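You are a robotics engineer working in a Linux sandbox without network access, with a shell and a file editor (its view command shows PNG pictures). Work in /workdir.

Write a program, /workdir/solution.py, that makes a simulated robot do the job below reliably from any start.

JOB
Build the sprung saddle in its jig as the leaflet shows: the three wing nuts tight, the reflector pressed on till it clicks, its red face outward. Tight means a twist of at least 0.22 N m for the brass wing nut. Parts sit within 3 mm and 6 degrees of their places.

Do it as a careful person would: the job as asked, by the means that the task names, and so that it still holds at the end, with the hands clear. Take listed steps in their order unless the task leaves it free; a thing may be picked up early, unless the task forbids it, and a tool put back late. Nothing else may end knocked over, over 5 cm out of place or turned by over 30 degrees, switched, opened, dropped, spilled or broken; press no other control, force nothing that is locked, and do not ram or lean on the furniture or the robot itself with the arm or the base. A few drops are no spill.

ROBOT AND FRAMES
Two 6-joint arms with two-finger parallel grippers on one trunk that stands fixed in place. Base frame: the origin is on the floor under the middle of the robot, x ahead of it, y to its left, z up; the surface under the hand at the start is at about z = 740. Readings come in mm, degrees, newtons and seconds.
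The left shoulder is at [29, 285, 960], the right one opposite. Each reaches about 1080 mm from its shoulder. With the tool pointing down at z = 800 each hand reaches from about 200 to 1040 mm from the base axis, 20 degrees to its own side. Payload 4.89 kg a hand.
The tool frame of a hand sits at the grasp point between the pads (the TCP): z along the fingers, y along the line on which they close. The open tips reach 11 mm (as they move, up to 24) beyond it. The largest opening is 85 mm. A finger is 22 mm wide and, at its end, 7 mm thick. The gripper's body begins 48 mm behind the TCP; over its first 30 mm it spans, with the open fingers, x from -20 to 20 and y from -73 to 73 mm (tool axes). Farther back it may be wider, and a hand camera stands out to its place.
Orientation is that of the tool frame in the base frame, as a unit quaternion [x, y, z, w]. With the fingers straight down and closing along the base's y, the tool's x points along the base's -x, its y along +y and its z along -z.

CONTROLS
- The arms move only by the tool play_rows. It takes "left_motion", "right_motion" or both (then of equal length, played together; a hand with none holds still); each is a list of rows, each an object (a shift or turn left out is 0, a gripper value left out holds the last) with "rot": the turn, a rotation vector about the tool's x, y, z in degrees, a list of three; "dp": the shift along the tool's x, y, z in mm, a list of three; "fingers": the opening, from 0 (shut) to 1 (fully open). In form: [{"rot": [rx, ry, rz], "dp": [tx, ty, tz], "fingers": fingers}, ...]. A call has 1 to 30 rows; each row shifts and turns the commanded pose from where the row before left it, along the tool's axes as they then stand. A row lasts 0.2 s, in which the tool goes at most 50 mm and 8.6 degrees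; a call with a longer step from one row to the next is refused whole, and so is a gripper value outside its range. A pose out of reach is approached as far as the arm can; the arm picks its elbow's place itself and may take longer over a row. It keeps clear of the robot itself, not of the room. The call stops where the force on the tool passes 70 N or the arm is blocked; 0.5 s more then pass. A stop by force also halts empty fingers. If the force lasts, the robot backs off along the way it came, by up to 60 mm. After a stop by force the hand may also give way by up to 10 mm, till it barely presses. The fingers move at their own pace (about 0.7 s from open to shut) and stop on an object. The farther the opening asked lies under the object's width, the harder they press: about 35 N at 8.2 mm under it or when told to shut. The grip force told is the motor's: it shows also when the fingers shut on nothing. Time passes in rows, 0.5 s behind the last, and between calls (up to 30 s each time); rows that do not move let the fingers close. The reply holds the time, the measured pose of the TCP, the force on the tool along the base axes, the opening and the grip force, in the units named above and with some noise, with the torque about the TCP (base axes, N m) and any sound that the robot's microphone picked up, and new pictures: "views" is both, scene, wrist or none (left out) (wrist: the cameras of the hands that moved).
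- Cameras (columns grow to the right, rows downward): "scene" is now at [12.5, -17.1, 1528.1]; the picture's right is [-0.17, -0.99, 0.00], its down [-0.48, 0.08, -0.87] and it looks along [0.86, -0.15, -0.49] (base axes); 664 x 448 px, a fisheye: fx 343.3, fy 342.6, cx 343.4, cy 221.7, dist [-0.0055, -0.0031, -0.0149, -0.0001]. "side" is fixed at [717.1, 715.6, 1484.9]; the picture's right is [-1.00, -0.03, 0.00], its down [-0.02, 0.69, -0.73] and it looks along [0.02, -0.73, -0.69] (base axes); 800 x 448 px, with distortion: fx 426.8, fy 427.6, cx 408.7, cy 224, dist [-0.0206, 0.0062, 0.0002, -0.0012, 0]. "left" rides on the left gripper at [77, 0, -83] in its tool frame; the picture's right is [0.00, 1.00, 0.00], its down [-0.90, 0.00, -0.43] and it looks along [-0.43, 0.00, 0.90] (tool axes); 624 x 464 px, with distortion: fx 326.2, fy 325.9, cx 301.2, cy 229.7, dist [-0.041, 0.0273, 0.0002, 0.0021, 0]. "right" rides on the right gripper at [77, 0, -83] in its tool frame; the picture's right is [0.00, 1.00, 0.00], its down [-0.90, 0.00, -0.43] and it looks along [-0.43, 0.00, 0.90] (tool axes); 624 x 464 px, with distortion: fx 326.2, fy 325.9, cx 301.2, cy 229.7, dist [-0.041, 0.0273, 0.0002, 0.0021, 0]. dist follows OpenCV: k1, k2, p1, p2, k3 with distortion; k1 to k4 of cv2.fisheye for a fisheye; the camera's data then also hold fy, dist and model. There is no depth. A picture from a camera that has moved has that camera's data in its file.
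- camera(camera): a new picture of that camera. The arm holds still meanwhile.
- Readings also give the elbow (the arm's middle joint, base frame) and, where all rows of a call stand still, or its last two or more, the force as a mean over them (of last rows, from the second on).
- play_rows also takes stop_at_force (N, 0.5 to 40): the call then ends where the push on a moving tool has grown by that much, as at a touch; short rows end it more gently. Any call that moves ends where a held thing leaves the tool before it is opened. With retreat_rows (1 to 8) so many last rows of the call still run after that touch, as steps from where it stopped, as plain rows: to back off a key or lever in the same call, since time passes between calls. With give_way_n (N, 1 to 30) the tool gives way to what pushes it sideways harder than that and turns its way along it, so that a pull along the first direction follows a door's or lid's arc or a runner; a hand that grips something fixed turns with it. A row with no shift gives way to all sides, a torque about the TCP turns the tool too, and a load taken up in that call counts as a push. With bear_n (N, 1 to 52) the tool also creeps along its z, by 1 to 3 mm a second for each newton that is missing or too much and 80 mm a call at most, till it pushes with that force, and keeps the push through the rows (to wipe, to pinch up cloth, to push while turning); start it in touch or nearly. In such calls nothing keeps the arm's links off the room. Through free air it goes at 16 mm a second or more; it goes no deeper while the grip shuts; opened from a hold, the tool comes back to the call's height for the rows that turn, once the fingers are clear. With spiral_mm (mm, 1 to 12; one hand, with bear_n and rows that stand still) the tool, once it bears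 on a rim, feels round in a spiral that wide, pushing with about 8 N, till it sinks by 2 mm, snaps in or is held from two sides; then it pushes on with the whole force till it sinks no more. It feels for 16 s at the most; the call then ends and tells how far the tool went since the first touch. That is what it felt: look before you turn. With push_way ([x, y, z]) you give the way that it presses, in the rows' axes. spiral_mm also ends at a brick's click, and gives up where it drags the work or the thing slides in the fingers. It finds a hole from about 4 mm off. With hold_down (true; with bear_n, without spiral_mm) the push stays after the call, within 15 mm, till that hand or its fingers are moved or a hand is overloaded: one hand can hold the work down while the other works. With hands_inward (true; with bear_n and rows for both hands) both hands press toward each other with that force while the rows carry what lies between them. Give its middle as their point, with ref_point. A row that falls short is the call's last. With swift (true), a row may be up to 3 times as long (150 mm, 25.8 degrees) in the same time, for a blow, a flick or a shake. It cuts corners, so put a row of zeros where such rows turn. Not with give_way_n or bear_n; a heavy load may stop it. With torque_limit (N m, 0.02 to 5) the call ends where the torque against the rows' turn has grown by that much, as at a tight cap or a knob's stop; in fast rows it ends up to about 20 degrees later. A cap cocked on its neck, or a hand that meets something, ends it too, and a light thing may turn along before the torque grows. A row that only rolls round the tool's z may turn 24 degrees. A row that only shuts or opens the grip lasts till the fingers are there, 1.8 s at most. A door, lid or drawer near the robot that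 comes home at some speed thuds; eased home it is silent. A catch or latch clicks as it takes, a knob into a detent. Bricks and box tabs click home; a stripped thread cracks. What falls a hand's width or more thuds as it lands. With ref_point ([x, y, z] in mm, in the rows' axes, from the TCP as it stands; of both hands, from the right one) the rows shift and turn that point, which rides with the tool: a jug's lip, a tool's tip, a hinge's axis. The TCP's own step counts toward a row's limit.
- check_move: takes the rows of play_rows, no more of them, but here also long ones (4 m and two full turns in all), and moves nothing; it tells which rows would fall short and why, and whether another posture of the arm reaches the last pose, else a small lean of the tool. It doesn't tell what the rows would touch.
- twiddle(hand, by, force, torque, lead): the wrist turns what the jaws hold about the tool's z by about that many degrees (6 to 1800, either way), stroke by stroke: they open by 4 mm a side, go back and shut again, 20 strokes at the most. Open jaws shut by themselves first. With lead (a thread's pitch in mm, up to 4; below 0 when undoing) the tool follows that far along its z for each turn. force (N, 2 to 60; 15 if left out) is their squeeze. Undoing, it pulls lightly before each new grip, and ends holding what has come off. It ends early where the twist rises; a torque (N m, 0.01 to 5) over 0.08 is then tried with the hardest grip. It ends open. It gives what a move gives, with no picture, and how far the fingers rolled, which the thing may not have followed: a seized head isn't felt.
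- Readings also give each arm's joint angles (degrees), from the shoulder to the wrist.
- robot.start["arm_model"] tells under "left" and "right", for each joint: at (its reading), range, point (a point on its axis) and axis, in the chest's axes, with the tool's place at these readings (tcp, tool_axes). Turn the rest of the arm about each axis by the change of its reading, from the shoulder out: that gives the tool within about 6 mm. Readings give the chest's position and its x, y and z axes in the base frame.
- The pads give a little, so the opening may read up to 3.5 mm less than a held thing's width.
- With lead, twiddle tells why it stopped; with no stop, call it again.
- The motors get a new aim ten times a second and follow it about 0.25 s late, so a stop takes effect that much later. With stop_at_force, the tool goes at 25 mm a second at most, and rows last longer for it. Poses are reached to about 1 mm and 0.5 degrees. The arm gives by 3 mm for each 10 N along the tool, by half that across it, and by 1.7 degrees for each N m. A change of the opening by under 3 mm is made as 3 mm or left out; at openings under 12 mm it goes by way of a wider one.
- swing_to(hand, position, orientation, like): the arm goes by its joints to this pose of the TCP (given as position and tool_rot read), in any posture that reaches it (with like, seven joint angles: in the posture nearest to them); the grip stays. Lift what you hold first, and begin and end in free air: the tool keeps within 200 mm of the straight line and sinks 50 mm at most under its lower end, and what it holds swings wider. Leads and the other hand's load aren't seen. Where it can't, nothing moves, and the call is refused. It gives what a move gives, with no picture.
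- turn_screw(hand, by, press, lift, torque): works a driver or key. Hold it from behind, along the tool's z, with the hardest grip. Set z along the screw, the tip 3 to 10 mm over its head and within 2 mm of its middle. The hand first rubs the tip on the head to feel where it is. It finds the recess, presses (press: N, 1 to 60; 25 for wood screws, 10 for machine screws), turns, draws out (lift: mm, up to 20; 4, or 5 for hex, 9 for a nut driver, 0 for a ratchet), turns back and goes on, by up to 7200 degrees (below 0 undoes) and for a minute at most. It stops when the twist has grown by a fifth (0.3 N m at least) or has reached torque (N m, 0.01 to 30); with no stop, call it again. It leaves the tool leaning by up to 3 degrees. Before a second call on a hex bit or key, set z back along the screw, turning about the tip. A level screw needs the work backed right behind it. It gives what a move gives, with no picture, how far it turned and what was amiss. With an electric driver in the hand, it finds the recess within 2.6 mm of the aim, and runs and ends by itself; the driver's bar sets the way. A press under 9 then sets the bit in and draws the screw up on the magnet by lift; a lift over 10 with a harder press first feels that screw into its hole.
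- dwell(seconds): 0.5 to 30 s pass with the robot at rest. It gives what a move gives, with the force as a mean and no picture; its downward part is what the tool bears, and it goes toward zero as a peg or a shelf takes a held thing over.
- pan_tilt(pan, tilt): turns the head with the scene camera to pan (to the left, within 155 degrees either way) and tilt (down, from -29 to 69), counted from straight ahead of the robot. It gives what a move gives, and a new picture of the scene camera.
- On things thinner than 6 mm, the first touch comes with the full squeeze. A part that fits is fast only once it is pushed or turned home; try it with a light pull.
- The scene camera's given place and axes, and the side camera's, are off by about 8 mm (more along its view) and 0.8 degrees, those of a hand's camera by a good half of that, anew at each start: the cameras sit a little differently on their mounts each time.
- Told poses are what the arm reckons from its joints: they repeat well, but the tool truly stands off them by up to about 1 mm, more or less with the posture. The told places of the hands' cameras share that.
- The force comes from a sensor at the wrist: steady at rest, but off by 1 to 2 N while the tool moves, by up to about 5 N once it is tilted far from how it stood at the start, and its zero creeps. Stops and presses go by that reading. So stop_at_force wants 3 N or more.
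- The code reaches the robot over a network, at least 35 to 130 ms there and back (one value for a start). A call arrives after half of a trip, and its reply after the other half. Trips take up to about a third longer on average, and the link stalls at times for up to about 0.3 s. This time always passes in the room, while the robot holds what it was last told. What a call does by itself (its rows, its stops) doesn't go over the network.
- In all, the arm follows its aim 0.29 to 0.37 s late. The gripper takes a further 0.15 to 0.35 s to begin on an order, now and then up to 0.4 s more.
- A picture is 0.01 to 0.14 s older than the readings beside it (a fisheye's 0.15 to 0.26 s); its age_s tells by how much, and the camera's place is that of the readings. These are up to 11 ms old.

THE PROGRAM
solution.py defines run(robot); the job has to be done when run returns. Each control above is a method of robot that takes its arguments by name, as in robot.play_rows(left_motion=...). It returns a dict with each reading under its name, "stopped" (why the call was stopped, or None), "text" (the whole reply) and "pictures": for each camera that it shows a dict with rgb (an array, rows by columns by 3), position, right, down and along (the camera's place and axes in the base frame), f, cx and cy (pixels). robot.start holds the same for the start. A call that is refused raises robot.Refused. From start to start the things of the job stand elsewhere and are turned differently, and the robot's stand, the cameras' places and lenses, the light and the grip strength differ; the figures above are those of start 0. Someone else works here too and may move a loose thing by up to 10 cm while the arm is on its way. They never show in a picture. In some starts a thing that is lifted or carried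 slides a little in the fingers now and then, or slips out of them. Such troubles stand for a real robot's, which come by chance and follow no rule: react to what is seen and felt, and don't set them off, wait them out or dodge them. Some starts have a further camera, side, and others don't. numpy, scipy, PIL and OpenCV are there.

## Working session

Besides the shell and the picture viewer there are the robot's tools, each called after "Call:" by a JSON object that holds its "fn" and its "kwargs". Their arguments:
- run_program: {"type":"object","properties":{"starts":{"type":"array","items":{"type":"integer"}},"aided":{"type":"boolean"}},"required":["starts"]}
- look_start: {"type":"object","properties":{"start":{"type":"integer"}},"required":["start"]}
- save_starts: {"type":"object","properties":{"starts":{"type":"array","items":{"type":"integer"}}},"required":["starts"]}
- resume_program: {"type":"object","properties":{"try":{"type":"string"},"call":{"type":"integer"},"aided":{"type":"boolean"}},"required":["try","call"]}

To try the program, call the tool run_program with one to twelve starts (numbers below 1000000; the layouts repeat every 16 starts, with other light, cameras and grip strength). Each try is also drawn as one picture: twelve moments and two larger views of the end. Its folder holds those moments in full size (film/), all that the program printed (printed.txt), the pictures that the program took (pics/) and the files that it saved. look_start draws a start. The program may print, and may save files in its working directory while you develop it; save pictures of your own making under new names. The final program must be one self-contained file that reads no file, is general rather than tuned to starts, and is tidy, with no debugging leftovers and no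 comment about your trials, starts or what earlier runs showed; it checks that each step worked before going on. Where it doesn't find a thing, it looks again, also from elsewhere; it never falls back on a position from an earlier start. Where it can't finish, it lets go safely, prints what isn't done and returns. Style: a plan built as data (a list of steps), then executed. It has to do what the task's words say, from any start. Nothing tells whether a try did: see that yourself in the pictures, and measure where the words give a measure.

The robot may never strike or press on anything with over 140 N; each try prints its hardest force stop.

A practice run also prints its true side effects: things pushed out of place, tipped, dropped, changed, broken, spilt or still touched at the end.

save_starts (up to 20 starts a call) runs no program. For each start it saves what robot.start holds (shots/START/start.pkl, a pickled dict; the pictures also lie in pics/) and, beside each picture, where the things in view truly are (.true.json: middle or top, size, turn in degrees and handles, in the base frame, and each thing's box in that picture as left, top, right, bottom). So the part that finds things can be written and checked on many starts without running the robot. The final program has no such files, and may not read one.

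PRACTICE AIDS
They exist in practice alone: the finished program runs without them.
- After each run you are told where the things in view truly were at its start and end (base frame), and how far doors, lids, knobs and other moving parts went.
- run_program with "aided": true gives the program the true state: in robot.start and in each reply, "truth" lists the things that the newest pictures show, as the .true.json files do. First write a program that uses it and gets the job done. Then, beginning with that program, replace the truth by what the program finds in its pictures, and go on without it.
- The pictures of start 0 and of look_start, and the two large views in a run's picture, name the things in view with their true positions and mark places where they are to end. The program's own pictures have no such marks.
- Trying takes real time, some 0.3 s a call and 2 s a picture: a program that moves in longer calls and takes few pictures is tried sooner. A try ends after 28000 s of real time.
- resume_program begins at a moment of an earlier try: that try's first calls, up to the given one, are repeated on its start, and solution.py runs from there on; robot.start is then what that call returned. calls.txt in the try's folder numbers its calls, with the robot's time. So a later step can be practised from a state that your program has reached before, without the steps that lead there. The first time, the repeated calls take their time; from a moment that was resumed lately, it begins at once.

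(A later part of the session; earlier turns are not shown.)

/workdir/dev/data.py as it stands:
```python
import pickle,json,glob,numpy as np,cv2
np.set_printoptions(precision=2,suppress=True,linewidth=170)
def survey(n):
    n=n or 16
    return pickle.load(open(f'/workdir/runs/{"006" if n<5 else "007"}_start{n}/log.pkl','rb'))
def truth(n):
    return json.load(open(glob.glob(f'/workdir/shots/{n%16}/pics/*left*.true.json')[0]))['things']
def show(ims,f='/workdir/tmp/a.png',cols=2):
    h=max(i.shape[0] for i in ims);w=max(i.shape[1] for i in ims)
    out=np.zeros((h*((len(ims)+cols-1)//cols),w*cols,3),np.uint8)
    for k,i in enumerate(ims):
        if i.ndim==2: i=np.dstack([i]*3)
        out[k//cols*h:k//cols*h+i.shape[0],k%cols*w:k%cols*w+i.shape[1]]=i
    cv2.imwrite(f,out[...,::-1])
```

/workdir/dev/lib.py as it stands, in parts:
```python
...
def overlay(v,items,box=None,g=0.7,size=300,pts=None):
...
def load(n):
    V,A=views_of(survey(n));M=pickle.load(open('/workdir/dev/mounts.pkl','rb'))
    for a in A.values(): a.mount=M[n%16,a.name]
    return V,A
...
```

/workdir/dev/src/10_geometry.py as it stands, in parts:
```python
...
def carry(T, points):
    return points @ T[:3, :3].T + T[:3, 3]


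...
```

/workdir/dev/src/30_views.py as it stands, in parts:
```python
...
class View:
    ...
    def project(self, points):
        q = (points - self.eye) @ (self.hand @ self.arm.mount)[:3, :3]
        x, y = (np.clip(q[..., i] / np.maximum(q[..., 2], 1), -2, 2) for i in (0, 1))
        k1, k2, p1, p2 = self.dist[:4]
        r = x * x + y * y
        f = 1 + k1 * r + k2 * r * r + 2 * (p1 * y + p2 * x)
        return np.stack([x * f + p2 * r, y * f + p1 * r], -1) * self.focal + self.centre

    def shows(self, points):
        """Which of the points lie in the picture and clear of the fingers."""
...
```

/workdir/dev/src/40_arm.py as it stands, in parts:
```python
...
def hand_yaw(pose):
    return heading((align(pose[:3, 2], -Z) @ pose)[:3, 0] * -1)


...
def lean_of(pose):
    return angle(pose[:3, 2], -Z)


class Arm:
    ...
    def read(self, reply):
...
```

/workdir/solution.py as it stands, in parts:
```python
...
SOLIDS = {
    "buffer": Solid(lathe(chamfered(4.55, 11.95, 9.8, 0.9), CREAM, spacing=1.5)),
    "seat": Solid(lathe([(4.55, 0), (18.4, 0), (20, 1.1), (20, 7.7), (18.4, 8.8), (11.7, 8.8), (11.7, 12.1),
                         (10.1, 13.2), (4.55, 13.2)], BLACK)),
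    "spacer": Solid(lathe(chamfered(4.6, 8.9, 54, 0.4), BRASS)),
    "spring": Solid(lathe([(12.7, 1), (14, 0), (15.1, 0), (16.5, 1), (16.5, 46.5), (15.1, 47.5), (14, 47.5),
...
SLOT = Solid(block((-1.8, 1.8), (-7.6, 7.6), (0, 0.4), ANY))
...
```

View /workdir/start0/pics/000_side.png

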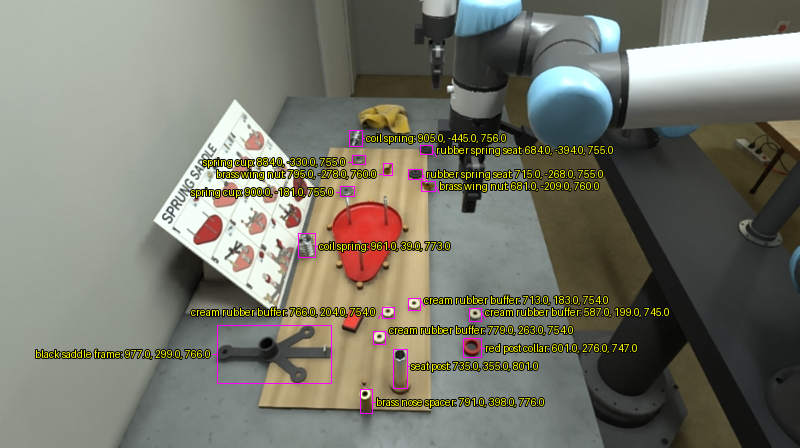

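```bash
cd /workdir; cat dev/ex1.py | head -60; python - <<'E'
exec(open('/workdir/dev/lib.py').read())
for l in survey(1): print(l['tag'],l['arm'],l['pose'][:3,3].round(),round(hand_yaw(l['pose'])),round(lean_of(l['pose'])),l['width'])
import glob
for f in sorted(glob.glob('runs/01*/log.pkl')):
    print(f,[(l['tag'],l.get('kind')) for l in pickle.load(open(f,'rb'))])
E
```

```text
import pickle
np.set_printoptions(precision=2,suppress=True,linewidth=170)
LOG=[]
KIND={'rubber spring seat':'seat','coil spring':'spring','spring cup':'cup','cream rubber buffer':'buffer','brass nose spacer':'spacer','black saddle frame':'frame','seat post':'post','red post collar':'collar','brass wing nut':'nut'}
def lg(tag,v,**k):
    LOG.append(dict(tag=tag,arm=v.arm.name,pic=v.arm.reply['pictures'][v.arm.name],pose=v.hand,width=v.width,mount=v.arm.mount,**k));return v
def err(a,g): return np.r_[(a.pose-g)[:3,3],rotvec(a.pose@inverse(g))]
def say(a,tag,g=None):
    r=a.reply;print(' ',tag,'t',r['time_s'],'p',a.pose[:3,3],'F',a.force,'w',a.width,r[a.name+'_grip_force'],'stop',r['stopped'],'' if g is None else err(a,g))
def calibrate(a,shell):
    vs=[]
    for (x,y,z,yaw),w in [((-90,90,170,0),85),((20,60,170,0),30),((-20,20,170,60),55),((-20,-20,170,-60),85)]:
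        vs.append(lg('cal',a.go(hand_pose(shell[:3,3]+[x,y*a.side,z],yaw),opening=w,look=True)))
    sh=find_mount(a,vs);F,s=fit(SHELL,shell,vs,(5,5,5,.2,.2,2),(6,4,3,2))
    def place(x,v): return v.hand@nudge(x[:6])@inverse(v.hand)@nudge(x[6:],F[:3,3])@F
    x,s2=adjust(pad_sights(vs)+[(v,SHELL,lambda x,v=v:place(x,v)) for v in vs],(2,2,2,.4,.4,.4,3,3,3,.05,.05,1),(3,2,1.5,1.5))
    a.mount=inverse(nudge(x[:6]))@a.mount;a.shell=nudge(x[6:],F[:3,3])@F
    print(a.name,'cal',sh,s,x[:6],a.shell[:3,3],rotvec(a.shell))
def park(a): a.go(shift(0,0,60)@a.pose,hand_pose((560,450*a.side,960)))
def pick(a,kind,pose,yaw,tip,width):
    S=SOLIDS[kind]
    def grasp(pose): return hand_pose(pose[:3,3]+[0,0,tip+tip_reach(width)],yaw)
    g=grasp(pose);hi=grasp(pose);hi[2,3]=max(900,g[2,3]+60);up=a.pose.copy();up[2,3]=max(up[2,3],hi[2,3])
    v=lg('pre',a.go(up,hi,shift(0,0,60)@g,opening=width+24,look=True),kind=kind,guess=pose)
    p2,s=fit(S,pose,[v],(4,4,.5,.3,.3,5));print(kind,'seen',(p2-pose)[:3,3],round(s,2));pose=p2;g=grasp(pose)
    a.go(g);say(a,'at',g);a.go(opening=0);say(a,'shut',g);assert a.width>10
    held=inverse(a.pose)@pose;hi=a.pose.copy();hi[2,3]=749+125+tip+tip_reach(width)+(pose[2,3]-749 if pose[2,3]>750 else 0);a.go(hi);return held
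def inhand(kind,held,vs,cover=()):
    S=SOLIDS[kind];pl=lambda x:nudge(x,carry(held,S.middle))@held
    x,s=adjust([(v,S,lambda x,v=v:v.hand@pl(x)) for v in vs],(2,1,.6,.5,2,2),(7,5,3,2,1.5,1.5),cover);print('  inhand',x,round(s,2));return pl(x)
def put(a,kind,held,stud,z,depth,placed,yaw=0,top=STUD_TOP,width=20):
    S=SOLIDS[kind];xy=STUDS.get(stud,(0,0))
    def hand(h):
        T=a.shell@shift(*xy,h)
        if kind!='frame': T=T@turn(Z,yaw-hand_yaw(T@inverse(held)))
        return T@inverse(held)
    back=hand(top+25);back=back@shift(-25,0,0);up=a.pose.copy();up[2,3]=max(up[2,3],back[2,3]);mid=back.copy();mid[2,3]=up[2,3]
    v=lg('hold',a.go(up,mid,back,look=True),kind=kind,held=held,shell=a.shell,stud=stud)
    held=inhand(kind,held,[v]);cover=[(S,v.hand@held)]+[(SOLIDS[k],a.shell@T) for k,T in placed]
    F,s=fit(SHELL,a.shell,[v],(2,2,.4,.05,.05,.5),cover=cover);print('  shell',carry(F,np.r_[xy,top])-carry(a.shell,np.r_[xy,top]),round(s,2));a.shell=F
    g=hand(top+4);a.go(g);say(a,'above',g)
    a.go(g,g,g);say(a,'again',g)
    g=hand(top-depth);r=a.go(g,pace=3,stop_at_force=4);say(a,'down',g)
    if r['stopped']:
        print(r['text'][:400])
        if a.pose[2,3]-g[2,3]>depth-3:
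            r=a.play([{'dp':[0,0,0]}]*3,bear_n=6,spiral_mm=3);say(a,'spiral',g);print(r['text'][:500])
            g[:2,3]=a.pose[:2,3];r=a.go(g,pace=3,stop_at_force=4);say(a,'down2',g)
    if kind=='nut': return held
    r=a.go(opening=a.width+10);say(a,'open')
    if 'hud' in r['text'] or 'ound' in r['text']: print(r['text'][:300])
    v=lg('after',a.go(shift(0,0,45)@a.pose,opening=a.width+10,look=True),kind=kind,shell=a.shell,stud=stud)
    T=a.shell@shift(*xy,z);F,s=fit(S,T,[v],(.5,.5,3,.3,.3,1),cover=[(SHELL,a.shell)]);print('  seated',(F-T)[:3,3],round(s,2));placed.append((kind,shift(*xy,z)))
def run(robot):
    try: main(robot)
    finally: pickle.dump(LOG,open('log.pkl','wb'))
def main(robot):
    L,R=Arm(robot,'left'),Arm(robot,'right');tr={}Traceback (most recent call last):
  File "<stdin>", line 2, in <module>
KeyError: 'tag'
```

```bash
cd /workdir; ls tmp pics | head -50; python - <<'E'
exec(open('/workdir/dev/lib.py').read())
BS=pickle.load(open('/workdir/dev/benches.pkl','rb'))
ims=[]
for n in range(16):
    V,A=load(n);B,T=BS[n]
    k,p=[t for t in T if t[0]=='reflector'][0]
    m=carry(p,SOLIDS[k].middle)
    vs=sorted([v for v in V if v.shows(m[None])[0]],key=lambda v:np.linalg.norm(v.eye-m))[:2]
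    print(n,m.round(),p[:3,0].round(2),p[:3,2].round(2))
    for v in (vs*2)[:2]:
        c=v.project(m);ims.append(overlay(v,[(SLOT,p)],box=(c[0],c[1],32),size=190,g=0.5))
show(ims,cols=8)
E
```

```text
pics:

tmp:
a.png
b.png
col.pkl
d1.txt
d2.txt
side_0.png
side_12.png
side_4.png
side_8.png
0 [835. 229. 757.] [ 0.05 -0.01 -1.  ] [ 0.95 -0.31  0.05]
1 [671. 115. 754.] [ 0.41 -0.02 -0.91] [ 0.91 -0.    0.41]
2 [795. 250. 763.] [0.   1.   0.01] [-0.01 -0.01  1.  ]
3 [796. 381. 757.] [ 0.    0.01 -1.  ] [-0.73  0.69  0.  ]
4 [814. 398. 757.] [ 0.02  0.01 -1.  ] [-0.56  0.83 -0.  ]
5 [845. 299. 764.] [0.   1.   0.02] [-0.01 -0.02  1.  ]
6 [795. 299. 764.] [0.   1.   0.01] [-0.01 -0.01  1.  ]
7 [797. 247. 757.] [ 0.02 -0.   -1.  ] [0.96 0.29 0.01]
8 [807. 413. 753.] [ 0.   -0.32 -0.95] [-0.01  0.95 -0.32]
9 [795. 300. 763.] [0.   1.   0.01] [-0.   -0.01  1.  ]
10 [702. 244. 758.] [ 0.01  0.01 -1.  ] [0.14 0.99 0.01]
11 [845. 175. 756.] [ 0.02 -0.   -1.  ] [0.27 0.96 0.  ]
12 [795. 400. 764.] [0.01 1.   0.02] [-0.01 -0.02  1.  ]
13 [683.  91. 756.] [ 0.04 -0.03 -1.  ] [-0.82  0.57 -0.04]
14 [795. 399. 764.] [0.01 1.   0.01] [-0.01 -0.01  1.  ]
15 [776. 396. 757.] [ 0.03  0.02 -1.  ] [-0.09  1.    0.02]
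```

View /workdir/tmp/a.png

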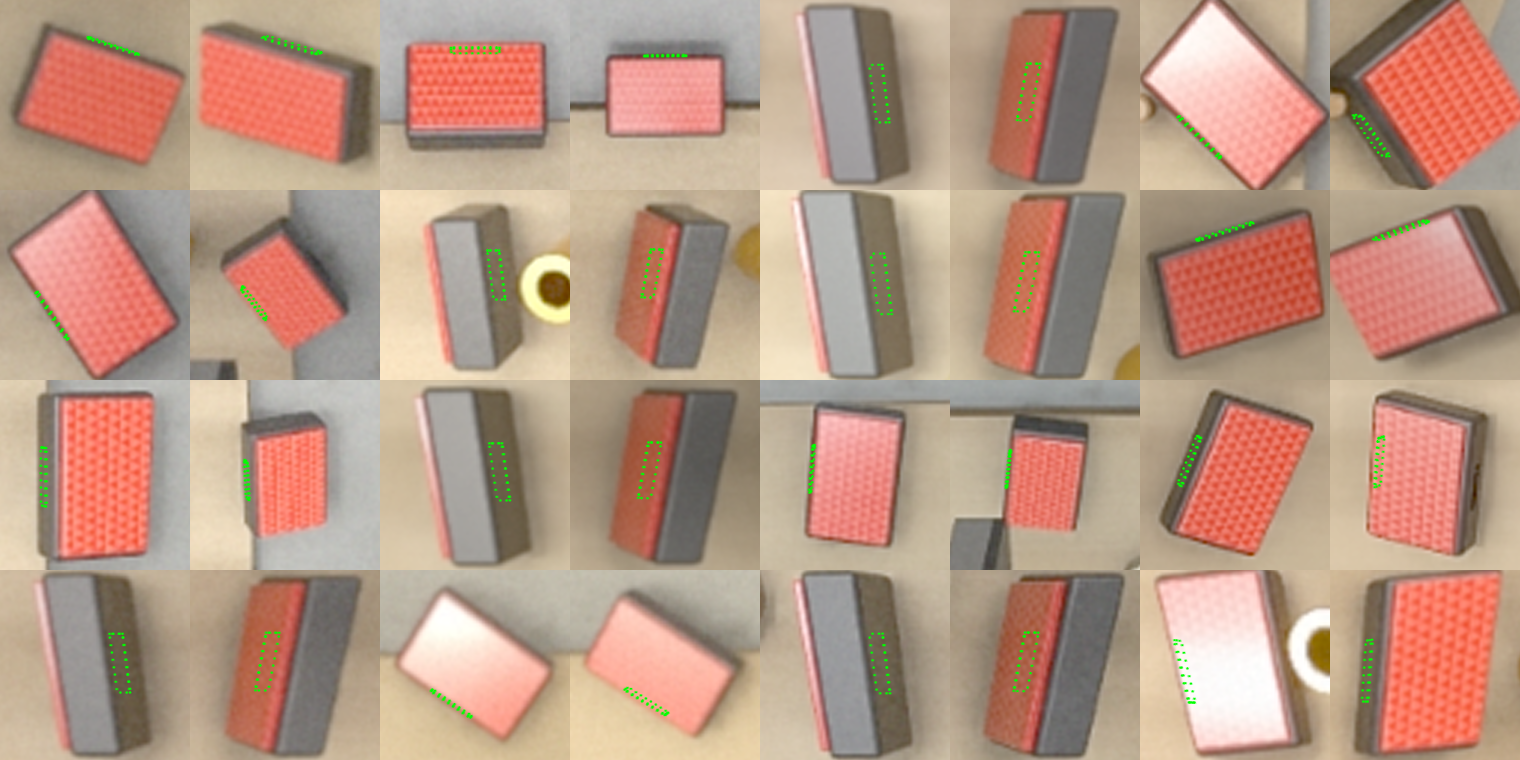

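```bash
cd /workdir; python - <<'E'
exec(open('/workdir/dev/lib.py').read())
for l in survey(1): print(l['arm'],l['pose'][:3,3].round(),round(hand_yaw(l['pose'])),round(lean_of(l['pose'])),l['width'])
import glob
for f in sorted(glob.glob('runs/01*/log.pkl')):
    print(f,[(l['tag'],l.get('kind')) for l in pickle.load(open(f,'rb'))])
E
```

```text
left [ 623.  181. 1054.] 0 0 85.2
right [ 522. -374. 1014.] 0 0 85.2
left [ 590.  120. 1000.] 0 0 25.6
right [ 590. -220. 1000.] 0 0 26.0
left [ 590.  370. 1001.] 0 0 85.2
right [ 590. -471. 1000.] 0 0 85.2
left [721. 370. 999.] 0 0 25.6
right [ 720. -470.  999.] 0 0 25.2
left [860. 349. 960.] 0 0 85.2
right [ 860. -450.  959.] 0 0 85.2
left [849. 120. 960.] 0 0 85.2
right [ 850. -220.  962.] 0 0 85.2
left [ 721.  120. 1000.] 0 0 0.0
right [ 720. -221.  999.] 0 0 0.0
runs/010_start18/log.pkl [('pre', 'cup'), ('hold', 'cup'), ('after', 'cup'), ('pre', 'cup'), ('hold', 'cup'), ('after', 'cup'), ('pre', 'frame'), ('hold', 'frame'), ('after', 'frame'), ('pre', 'buffer'), ('hold', 'buffer'), ('after', 'buffer'), ('pre', 'buffer')]
runs/011_start18/log.pkl [('pre', 'nut'), ('hold', 'nut'), ('pre', 'nut'), ('hold', 'nut'), ('t', None), ('t', None), ('t', None), ('t', None), ('t', None), ('t', None), ('t', None)]
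runs/012_start18/log.pkl [('t', None), ('t', None), ('t', None), ('t', None)]
runs/013_start18/log.pkl [('x', None), ('pre', 'post')]
runs/014_start18/log.pkl [('x', None), ('pre', 'post'), ('hold', 'post'), ('after', 'post'), ('pre', 'collar'), ('hold', 'collar'), ('after', 'collar'), ('refl', None), ('refl', None), ('refl', None), ('pre', 'reflector'), ('hold', 'reflector'), ('pre', 'reflector'), ('hold', 'reflector'), ('t', None), ('t', None), ('t', None)]
runs/015_start18/log.pkl [('t', None)]
```

```bash
cd /workdir; python - <<'E'
import pickle
s=pickle.load(open('shots/0/start.pkl','rb'))
print(s.keys())
print({k:v for k,v in s['arm_model']['left'].items()})
print(s['pictures']['left'].keys())
E
cat runs/015_start18/printed.txt | cut -c1-200; cat runs/011_start18/printed.txt | cut -c1-220 | tail -42; ls runs/015_start18 runs/015_start18/pics | head -30
```

```text
dict_keys(['stopped', 'text', 'time_s', 'left_position', 'left_tool_rot', 'left_wrist_force', 'left_ft_torque', 'left_width', 'left_grip_force', 'left_joint angles', 'left_elbow', 'right_position', 'right_tool_rot', 'right_wrist_force', 'right_ft_torque', 'right_width', 'right_grip_force', 'right_joint angles', 'right_elbow', 'chest position', 'chest axes', 'head pan, tilt', 'pictures', 'arm_model'])
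{'at': [12.9, 18.1, 0.0, 84.3, 102.41, 89.98, 12.91], 'range': [[-170.0, 170.0], [-95.0, 112.0], [0.0, 0.0], [2.0, 164.0], [-66.0, 273.0], [-170.0, 170.0], [-175.0, 175.0]], 'point': [[60.0, 420.0, 0.0], [29.2, 285.5, 0.0], [29.2, 285.5, 0.0], [187.2, 383.7, 404.0], [560.3, 298.2, 319.8], [532.0, 174.4, 319.8], [629.5, 152.1, 219.8]], 'axis': [[0.0, 0.0, -1.0], [0.2232, 0.9748, 0.0], [0.0, 0.0, 0.0], [0.2232, 0.9748, 0.0], [-0.2232, -0.9748, 0.0], [0.9748, -0.2232, 0.0001], [0.0, 0.0003, 1.0]], 'slides': [False, False, False, False, False, False, False], 'tcp': [629.5, 152.0, 77.7], 'tool_axes': [[-1.0, -0.0002, 0.0], [-0.0002, 1.0, -0.0003], [0.0, -0.0003, -1.0]]}
dict_keys(['position', 'right', 'down', 'along', 'f', 'cx', 'cy', 'fy', 'dist', 'model', 'age_s', 'rgb'])
0 [ 827.1 -153.1  857.8] [-1.4 -0.1 10.3] None {}
1 [ 827.4 -153.1  857.8] [-1.8 -0.2 12.2] None {}
2 [ 827.3 -153.1  857.6] [-1.  -0.1 15.5] None {}
3 [ 827.4 -153.4  856.7] [-3.5 -1.4 17.7] None {'heard': 'snap'}
4 [ 827.4 -153.4  856.6] [-0.8 -0.3 20.4] None {}
5 [ 827.6 -153.4  856.6] [-4.8 -1.2 24.2] None {}
6 [ 827.6 -153.4  856.6] [-2.5 -1.  27.7] None {}
7 [ 827.7 -153.4  856.5] [-3.7 -1.4 31.3] None {}
8 [ 827.8 -153.4  856.4] [-4.9 -1.6 34.8] None {}
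9 [ 828.  -153.7  855.5] [-5.1 -0.7 32.1] None {}
10 [ 828.3 -153.4  853.5] [-5.2 -0.8 33.7] None {}
11 [ 828.5 -153.2  851.9] [-2.7 -2.8 38.7] None {}
  up t 632.0 p [ 828.  -153.   851.8] F [ 1.9  1.1 -1.5] M [-0.08, -0.5, 0.02] w 16.4 41.5 stop  
  pull t 633.3 p [ 828.  -153.1  851.9] F [ 3.9  1.6 -7.5] M [-0.1, -0.5, 0.03] w 16.4 42.1 stop  
  pull t 634.7 p [ 827.6 -152.9  853.5] F [  3.5   2.5 -10.4] M [-0.14, -0.61, 0.0] w 16.4 42.0 stop  
  pull t 636.0 p [ 827.3 -152.4  855.7] F [  3.6   3.5 -11.7] M [-0.32, -0.57, -0.01] w 16.4 42.2 stop  
  at t 321.1 p [622.2 -20.7 766.6] F [ 0.2  0.7 -0.4] M [-0.12, 0.02, 0.01] w 44.4 0.1 stop  [ 0.77 -0.16  0.42  0.11 -0.34 -0.23]
  shut t 322.7 p [622.3 -20.5 766.4] F [ 0.5  0.8 -0.3] M [-0.1, 0.07, 0.01] w 18.8 41.4 stop  [ 0.87  0.04  0.22  0.11 -0.46 -0.23]
  inhand [-0.83  0.01  0.3   0.07  0.76  0.17] 0.62
  shell [-0.24 -0.35  0.04] 0.53
  above t 327.9 p [831.8  39.2 871.3] F [ 0.1  0.6 -0.8] M [-0.09, 0.03, -0.01] w 18.8 41.8 stop  [ 0.28  0.34 -0.18  0.14 -0.14  0.23]
  down t 329.8 p [831.8  39.1 863.9] F [0.1 0.2 0.2] M [-0.09, 0.0, 0.01] w 18.8 41.6 stop stopped in row 5 (le [ 0.3   0.21  4.42  0.14 -0.14  0.23]
nut foot over shell [86.48 -0.36 88.02] [ 0.4  -0.09 26.82]
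  turn t 331.8 p [831.   38.6 863.1] F [-0.4  0.7  2.5] M [-0.1, -0.03, 0.04] w 18.8 42.2 stop  
.0
right_joint angles: [-19.0, 4.8, 0.0, 113.0, 117.8, 90.0, -19.0]
right_elbow: [96.0, -424.9, 1384.0]
left joints allow a turn about the tool's z of: [70.0, -270.0]
chest position: [-0.1, 0.0, 960.0]
chest axes: [[1.0, 0.0, 0.0001], [0.0, 1.0, 0.0], [-0.0001, 0.0, 1.0]]
head pan, tilt: [4.1, 55.9]
  open t 334.5 p [831.   38.6 861.2] F [0.2 0.4 0.3] M [-0.09, 0.04, -0.01] w 47.6 0.0 stop  
  shut t 339.9 p [831.5  39.6 861.8] F [-0.2  0.6 -0.4] M [-0.09, 0.0, -0.02] w 18.8 42.0 stop  
  turn 0 t 342.5 p [830.9  38.9 860.8] F [ 0.  -2.  -0.1] M [-0.28, -0.07, 0.01] w 18.8 42.2 stop  
  shut t 349.8 p [831.3  39.5 861. ] F [-0.4  0.6 -0.2] M [-0.16, -0.05, -0.02] w 18.8 42.1 stop  
  turn 1 t 352.4 p [830.8  38.9 860.5] F [-1.5  1.1  1.9] M [-0.13, -0.13, 0.03] w 18.8 41.7 stop  
  shut t 358.5 p [831.   39.2 860.2] F [-0.5  0.  -0.3] M [-0.05, -0.06, -0.03] w 18.8 42.0 stop  
  turn 2 t 361.0 p [830.9  39.5 859.5] F [-1.3  0.7  0.1] M [-0.08, -0.16, 0.02] w 18.8 42.1 stop  
  shut t 367.1 p [831.   39.3 859.1] F [ 0.1 -0.1 -0.2] M [-0.06, -0.04, -0.02] w 18.8 41.7 stop  
  turn 3 t 369.7 p [831.   39.5 858.4] F [-0.8  0.4 -0.3] M [-0.08, 0.06, 0.02] w 18.8 42.0 stop  
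  shut t 375.1 p [831.1  39.9 858.6] F [-0.4  2.   0.4] M [-0.12, -0.02, -0.03] w 18.8 41.5 stop  
  turn 4 t 377.7 p [830.8  39.4 857.9] F [-0.9  0.6  0.3] M [-0.08, 0.01, 0.04] w 18.8 41.2 stop  
  shut t 384.3 p [831.3  39.3 857.3] F [ 0.1  0.  -0.3] M [-0.02, 0.04, 0.0] w 18.8 41.6 stop  
  turn 5 t 386.9 p [831.1  39.2 856.7] F [-1.3  0.7 -0.4] M [-0.07, -0.1, 0.04] w 18.8 41.4 stop  
  shut t 392.8 p [831.2  39.4 856.4] F [0.1 0.  0. ] M [-0.04, 0.02, -0.03] w 18.8 42.1 stop  
  turn 6 t 395.3 p [831.1  39.3 855.7] F [-0.6  0.6 -0.4] M [-0.13, 0.01, 0.01] w 18.8 41.8 stop  
  shut t 401.1 p [831.1  39.5 855.5] F [ 0.1  0.4 -0.4] M [-0.09, 0.01, -0.02] w 18.8 42.1 stop  
  turn 7 t 403.6 p [831.4  39.3 855. ] F [-1.2  0.7 -0.6] M [-0.04, -0.1, 0.02] w 18.8 42.1 stop  
  shut t 409.5 p [831.5  39.5 855. ] F [-0.2  0.1 -0.1] M [-0.05, -0.02, 0.01] w 18.8 41.7 stop  
  turn 8 t 412.1 p [831.2  39.5 854.1] F [-0.1  0.1  2.4] M [-0.07, 0.04, 0.03] w 18.8 41.8 stop  
  shut t 418.7 p [831.2  39.6 854.1] F [-0.6  0.7  0.6] M [-0.14, -0.02, -0.04] w 18.8 42.4 stop  
  turn 9 t 421.7 p [831.   39.5 854. ] F [-0.3  0.4  2.6] M [-0.07, 0.03, 0.02] w 18.8 42.4 stop  
  shut t 426.9 p [830.6  39.8 854.3] F [-1.9  1.6  3. ] M [-0.06, -0.01, -0.04] w 18.8 41.8 stop  
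  turn 10 t 429.5 p [830.6  39.4 854.2] F [-4.4  1.6  3.7] M [-0.11, -0.05, 0.03] w 18.8 41.9 stop  
  shut t 435.6 p [831.   39.6 853.8] F [-1.9  1.4  4.5] M [-0.1, 0.04, -0.02] w 18.8 41.6 stop  
  turn 11 t 437.9 p [831.3  39.1 853.9] F [-0.6  1.6  0.9] M [-0.1, 0.02, -0.25] w 17.6 41.2 stop stopped in row 7 (le 
stopped in row 7 (left hand): the torque grew by the amount asked; the commanded pose is now the measured one
  rest t 438.8 p [831.3  39.1 853.9] F [-0.5  1.5  0.3] M [-0.06, 0.04, -0.09] w 17.6 41.6 stop  
runs/015_start18:
calls.txt
film
film.png
log.pkl
pics
printed.txt
solution.py

runs/015_start18/pics:
384_right.json
384_right.png
```

```bash
cd /workdir; cut -c1-160 runs/012_start18/printed.txt | head -32; cut -c1-200 runs/010_start18/printed.txt | head -40
```

```text
  shut t 439.0 p [831.4  39.7 856.3] F [-0.5  1.1 -0.4] M [-0.15, -0.06, -0.03] w 38.0 40.9 stop  
10 [-0.08, -0.01, 0.01] [-0.2  0.2 -0.7] 38.0 157.8 None []
20 [-0.06, 0.01, 0.02] [-0.2  0.  -0.5] 38.0 147.9 None []
30 [-0.08, -0.01, 0.0] [-0.2  0.3 -0.3] 38.0 138.1 None []
40 [0.1, -0.27, 0.02] [-1.9  0.2 -0.3] 38.0 127.8 None []
50 [-0.06, -0.24, 0.04] [-1.5  1.1 -0.5] 38.0 118.0 None []
60 [-0.01, -0.32, 0.06] [-2.3  0.7 -0.2] 38.0 107.7 None []
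70 [-0.13, -0.25, 0.08] [-1.9  1.1 -0.5] 38.0 98.1 None []
80 [-0.12, -0.23, 0.18] [-3.1  1.  -0.2] 38.0 88.1 None []
90 [-0.08, 0.01, 0.2] [ 0.   1.1 -0.4] 37.6 78.1 None []
100 [-0.06, 0.04, -0.06] [-0.7  0.3  0.3] 36.4 67.9 None []
110 [-0.07, -0.01, -0.29] [-0.2  0.3 -0.1] 34.0 57.2 None []
120 [-0.12, -0.04, -0.17] [-0.2  0.6  0. ] 18.4 47.7 stopped in row 3 (left hand): the held thing left the tool; the commanded pose is now the measured one []
130 [-0.1, -0.07, 0.1] [-0.8  0.   0.2] 17.6 37.8 None []
140 [-0.04, -0.03, 0.14] [-0.2  0.9 -0.1] 17.6 28.2 None []
150 [-0.11, -0.01, 0.24] [-0.2  0.5  0. ] 18.0 18.1 None []
160 [-0.22, 0.05, 0.28] [-0.1  0.7 -0.5] 18.4 8.4 None []
170 [-0.22, 0.01, 0.2] [-0.2  0.5 -0.4] 18.8 -2.0 None []
180 [-0.21, 0.02, 0.08] [-0.4  0.5  0. ] 18.8 -12.2 None []
190 [-0.07, 0.0, -0.04] [0.  1.3 0. ] 18.4 -22.4 None []
200 [-0.08, -0.06, 0.2] [-0.7  0.2  0.3] 17.6 -31.9 None []
210 [-0.06, -0.05, 0.39] [-0.1  0.3 -0.1] 18.4 -41.8 None []
220 [-0.1, -0.19, 0.55] [ 3.  -0.7  0.1] 18.4 -51.2 None []
230 [-0.07, 0.01, 0.79] [ 3.  -0.5  0.5] 18.8 -60.9 None []
240 [-0.06, 0.02, 1.0] [ 5.1 -1.3 -0.2] 19.2 -70.3 None []
250 [-0.12, 0.16, 1.23] [ 4.7 -1.2  0.3] 19.2 -79.9 None []
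260 [-0.11, 0.13, 1.57] [ 3.8 -0.4 -0.2] 19.6 -89.5 None []
270 [-0.73, -0.15, 1.74] [ 3.4 -0.2  0. ] 20.0 -99.2 None []
280 [-0.12, -0.07, 1.83] [ 3.6 -0.8 -0.1] 21.2 -108.8 None []
dict_keys(['stopped', 'text', 'time_s', 'left_position', 'left_tool_rot', 'left_wrist_force', 'left_mean force', 'left_ft_torque', 'left_width', 'left_grip_forc
(0, 0, 0) [ 0.    0.    0.1  -0.07 -0.2   0.02]
(0, 0, 0) [ 0.    0.    0.   -0.07 -0.2   0.02]
(0.3, 0, 0) [ 0.3   0.    0.1  -0.07 -0.2   0.02]
(0.3, 0, 0) [ 0.6   0.   -0.   -0.07 -0.09  0.02]
(0.3, 0, 0) [ 0.1   0.2   0.2  -0.07 -0.2   0.02]
(-0.3, 0, 0) [-0.2   0.2   0.1  -0.07 -0.09  0.02]
(-0.3, 0, 0) [ 0.5   0.3   0.1  -0.07 -0.09  0.02]
(0, 0.5, 0) [ 0.4  -0.3   0.1  -0.07 -0.2   0.02]
(0, 0.5, 0) [ 0.1   0.    0.1  -0.07 -0.09  0.02]
(0, -1, 0) [ 0.4  -0.1   0.3  -0.07 -0.2   0.02]
(0, 0, 1) [ 0.3  -0.1   0.2  -0.07 -0.09  0.02]
(20, 0, 0) [ 0.   -0.33  0.07 -0.07 -0.2   0.02]
(0, 0, 0) [-0.1  -0.23  0.27 -0.07 -0.2   0.02]
(-20, 0, 0) [-0.3   0.   -0.5  -0.07 -0.09  0.02]
(0, 0, 0) [-0.3   0.   -0.2  -0.07 -0.2   0.02]
(0, 30, 0) [-0.09  0.2   0.42 -0.19 -0.09  0.02]
(0, 0, 0) [ 0.01  0.1   0.22 -0.07 -0.2   0.02]
(0, -30, 0) [-0.1   0.2  -0.1   0.04 -0.2   0.02]
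(0, 0, 0) [-0.1   0.2  -0.2  -0.07 -0.2   0.02]
(0, 0, -30) [ 0.26  0.08  0.4  -0.07 -0.2   0.02]
(0, 0, 0) [ 0.26  0.08  0.1  -0.07 -0.2   0.02]
(0, 0, 30) [ 0.    0.1  -0.1  -0.07 -0.09  0.02]
(0, 0, 0) [-0.1   0.1   0.1  -0.07 -0.2   0.02]
cup seen [-0.32  0.3  -0.06] 0.48
  at t 218.4 p [ 806.1 -311.2  774.6] F [ 0.5 -0.3  0.6] w 62.0 0.1 stop  [ 0.42  0.5   0.   -0.11 -0.11 -0.34]
  shut t 220.8 p [ 806.  -311.3  774.5] F [ 0.2 -0.1  0.2] w 38.0 41.7 stop  [ 0.32  0.4  -0.1  -0.11 -0.11 -0.34]
  inhand [-0.31  0.25 -0.36 -0.1  -0.76  0.05] 0.63
  shell [ 0.02 -0.14 -0.18] 0.54
  above t 225.7 p [ 876.7 -108.7  871.3] F [ 0.4  0.2 -0.6] w 38.0 41.4 stop  [ 0.63  0.26  1.19  0.42 -0.43  0.11]
  again t 227.1 p [ 875.7 -109.1  868.9] F [ 0.2  0.  -0.4] w 38.0 41.3 stop  [-0.37 -0.14 -1.21 -0.15  0.26  0.12]
  down t 230.5 p [ 875.8 -109.1  831.1] F [-0.4 -0.2 -0.2] w 38.0 41.7 stop  [-0.12 -0.16 -0.01 -0.16  0.26 -0.34]
  open t 231.8 p [ 875.9 -109.1  831.2] F [-0.3 -0.3  0. ] w 47.6 0.0 stop  
  seated [-0.27 -0.03 -0.9 ] 0.41
cup seen [-0.24 -0.2   0.05] 0.76
  at t 237.1 p [941.9 -36.6 773.2] F [ 0.  -0.3  0.4] w 61.6 0.0 stop  [ 0.1   0.18  0.03  0.31 -0.14  0.23]
  shut t 239.4 p [942.1 -36.  774.2] F [ 0.7 -1.2  2.9] w 37.6 40.9 stop  [ 0.3   0.78  1.03  0.22 -0.16  0.1 ]
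  inhand [-0.52  0.58  0.05  0.02 -0.62 -0.17] 0.71
  shell [-0.35  0.01  0.24] 0.43
  above t 244.1 p [ 773.7 -114.6  870.3] F [0.7 0.2 0. ] w 37.6 41.8 stop  [-0.1  -0.34 -0.39 -0.14 -0.43 -0.03]
  again t 245.4 p [ 774.2 -114.   870.6] F [ 0.3 -0.2  0.1] w 37.6 40.9 stop  [ 0.4   0.26 -0.09 -0.07  0.3   0.01]
```

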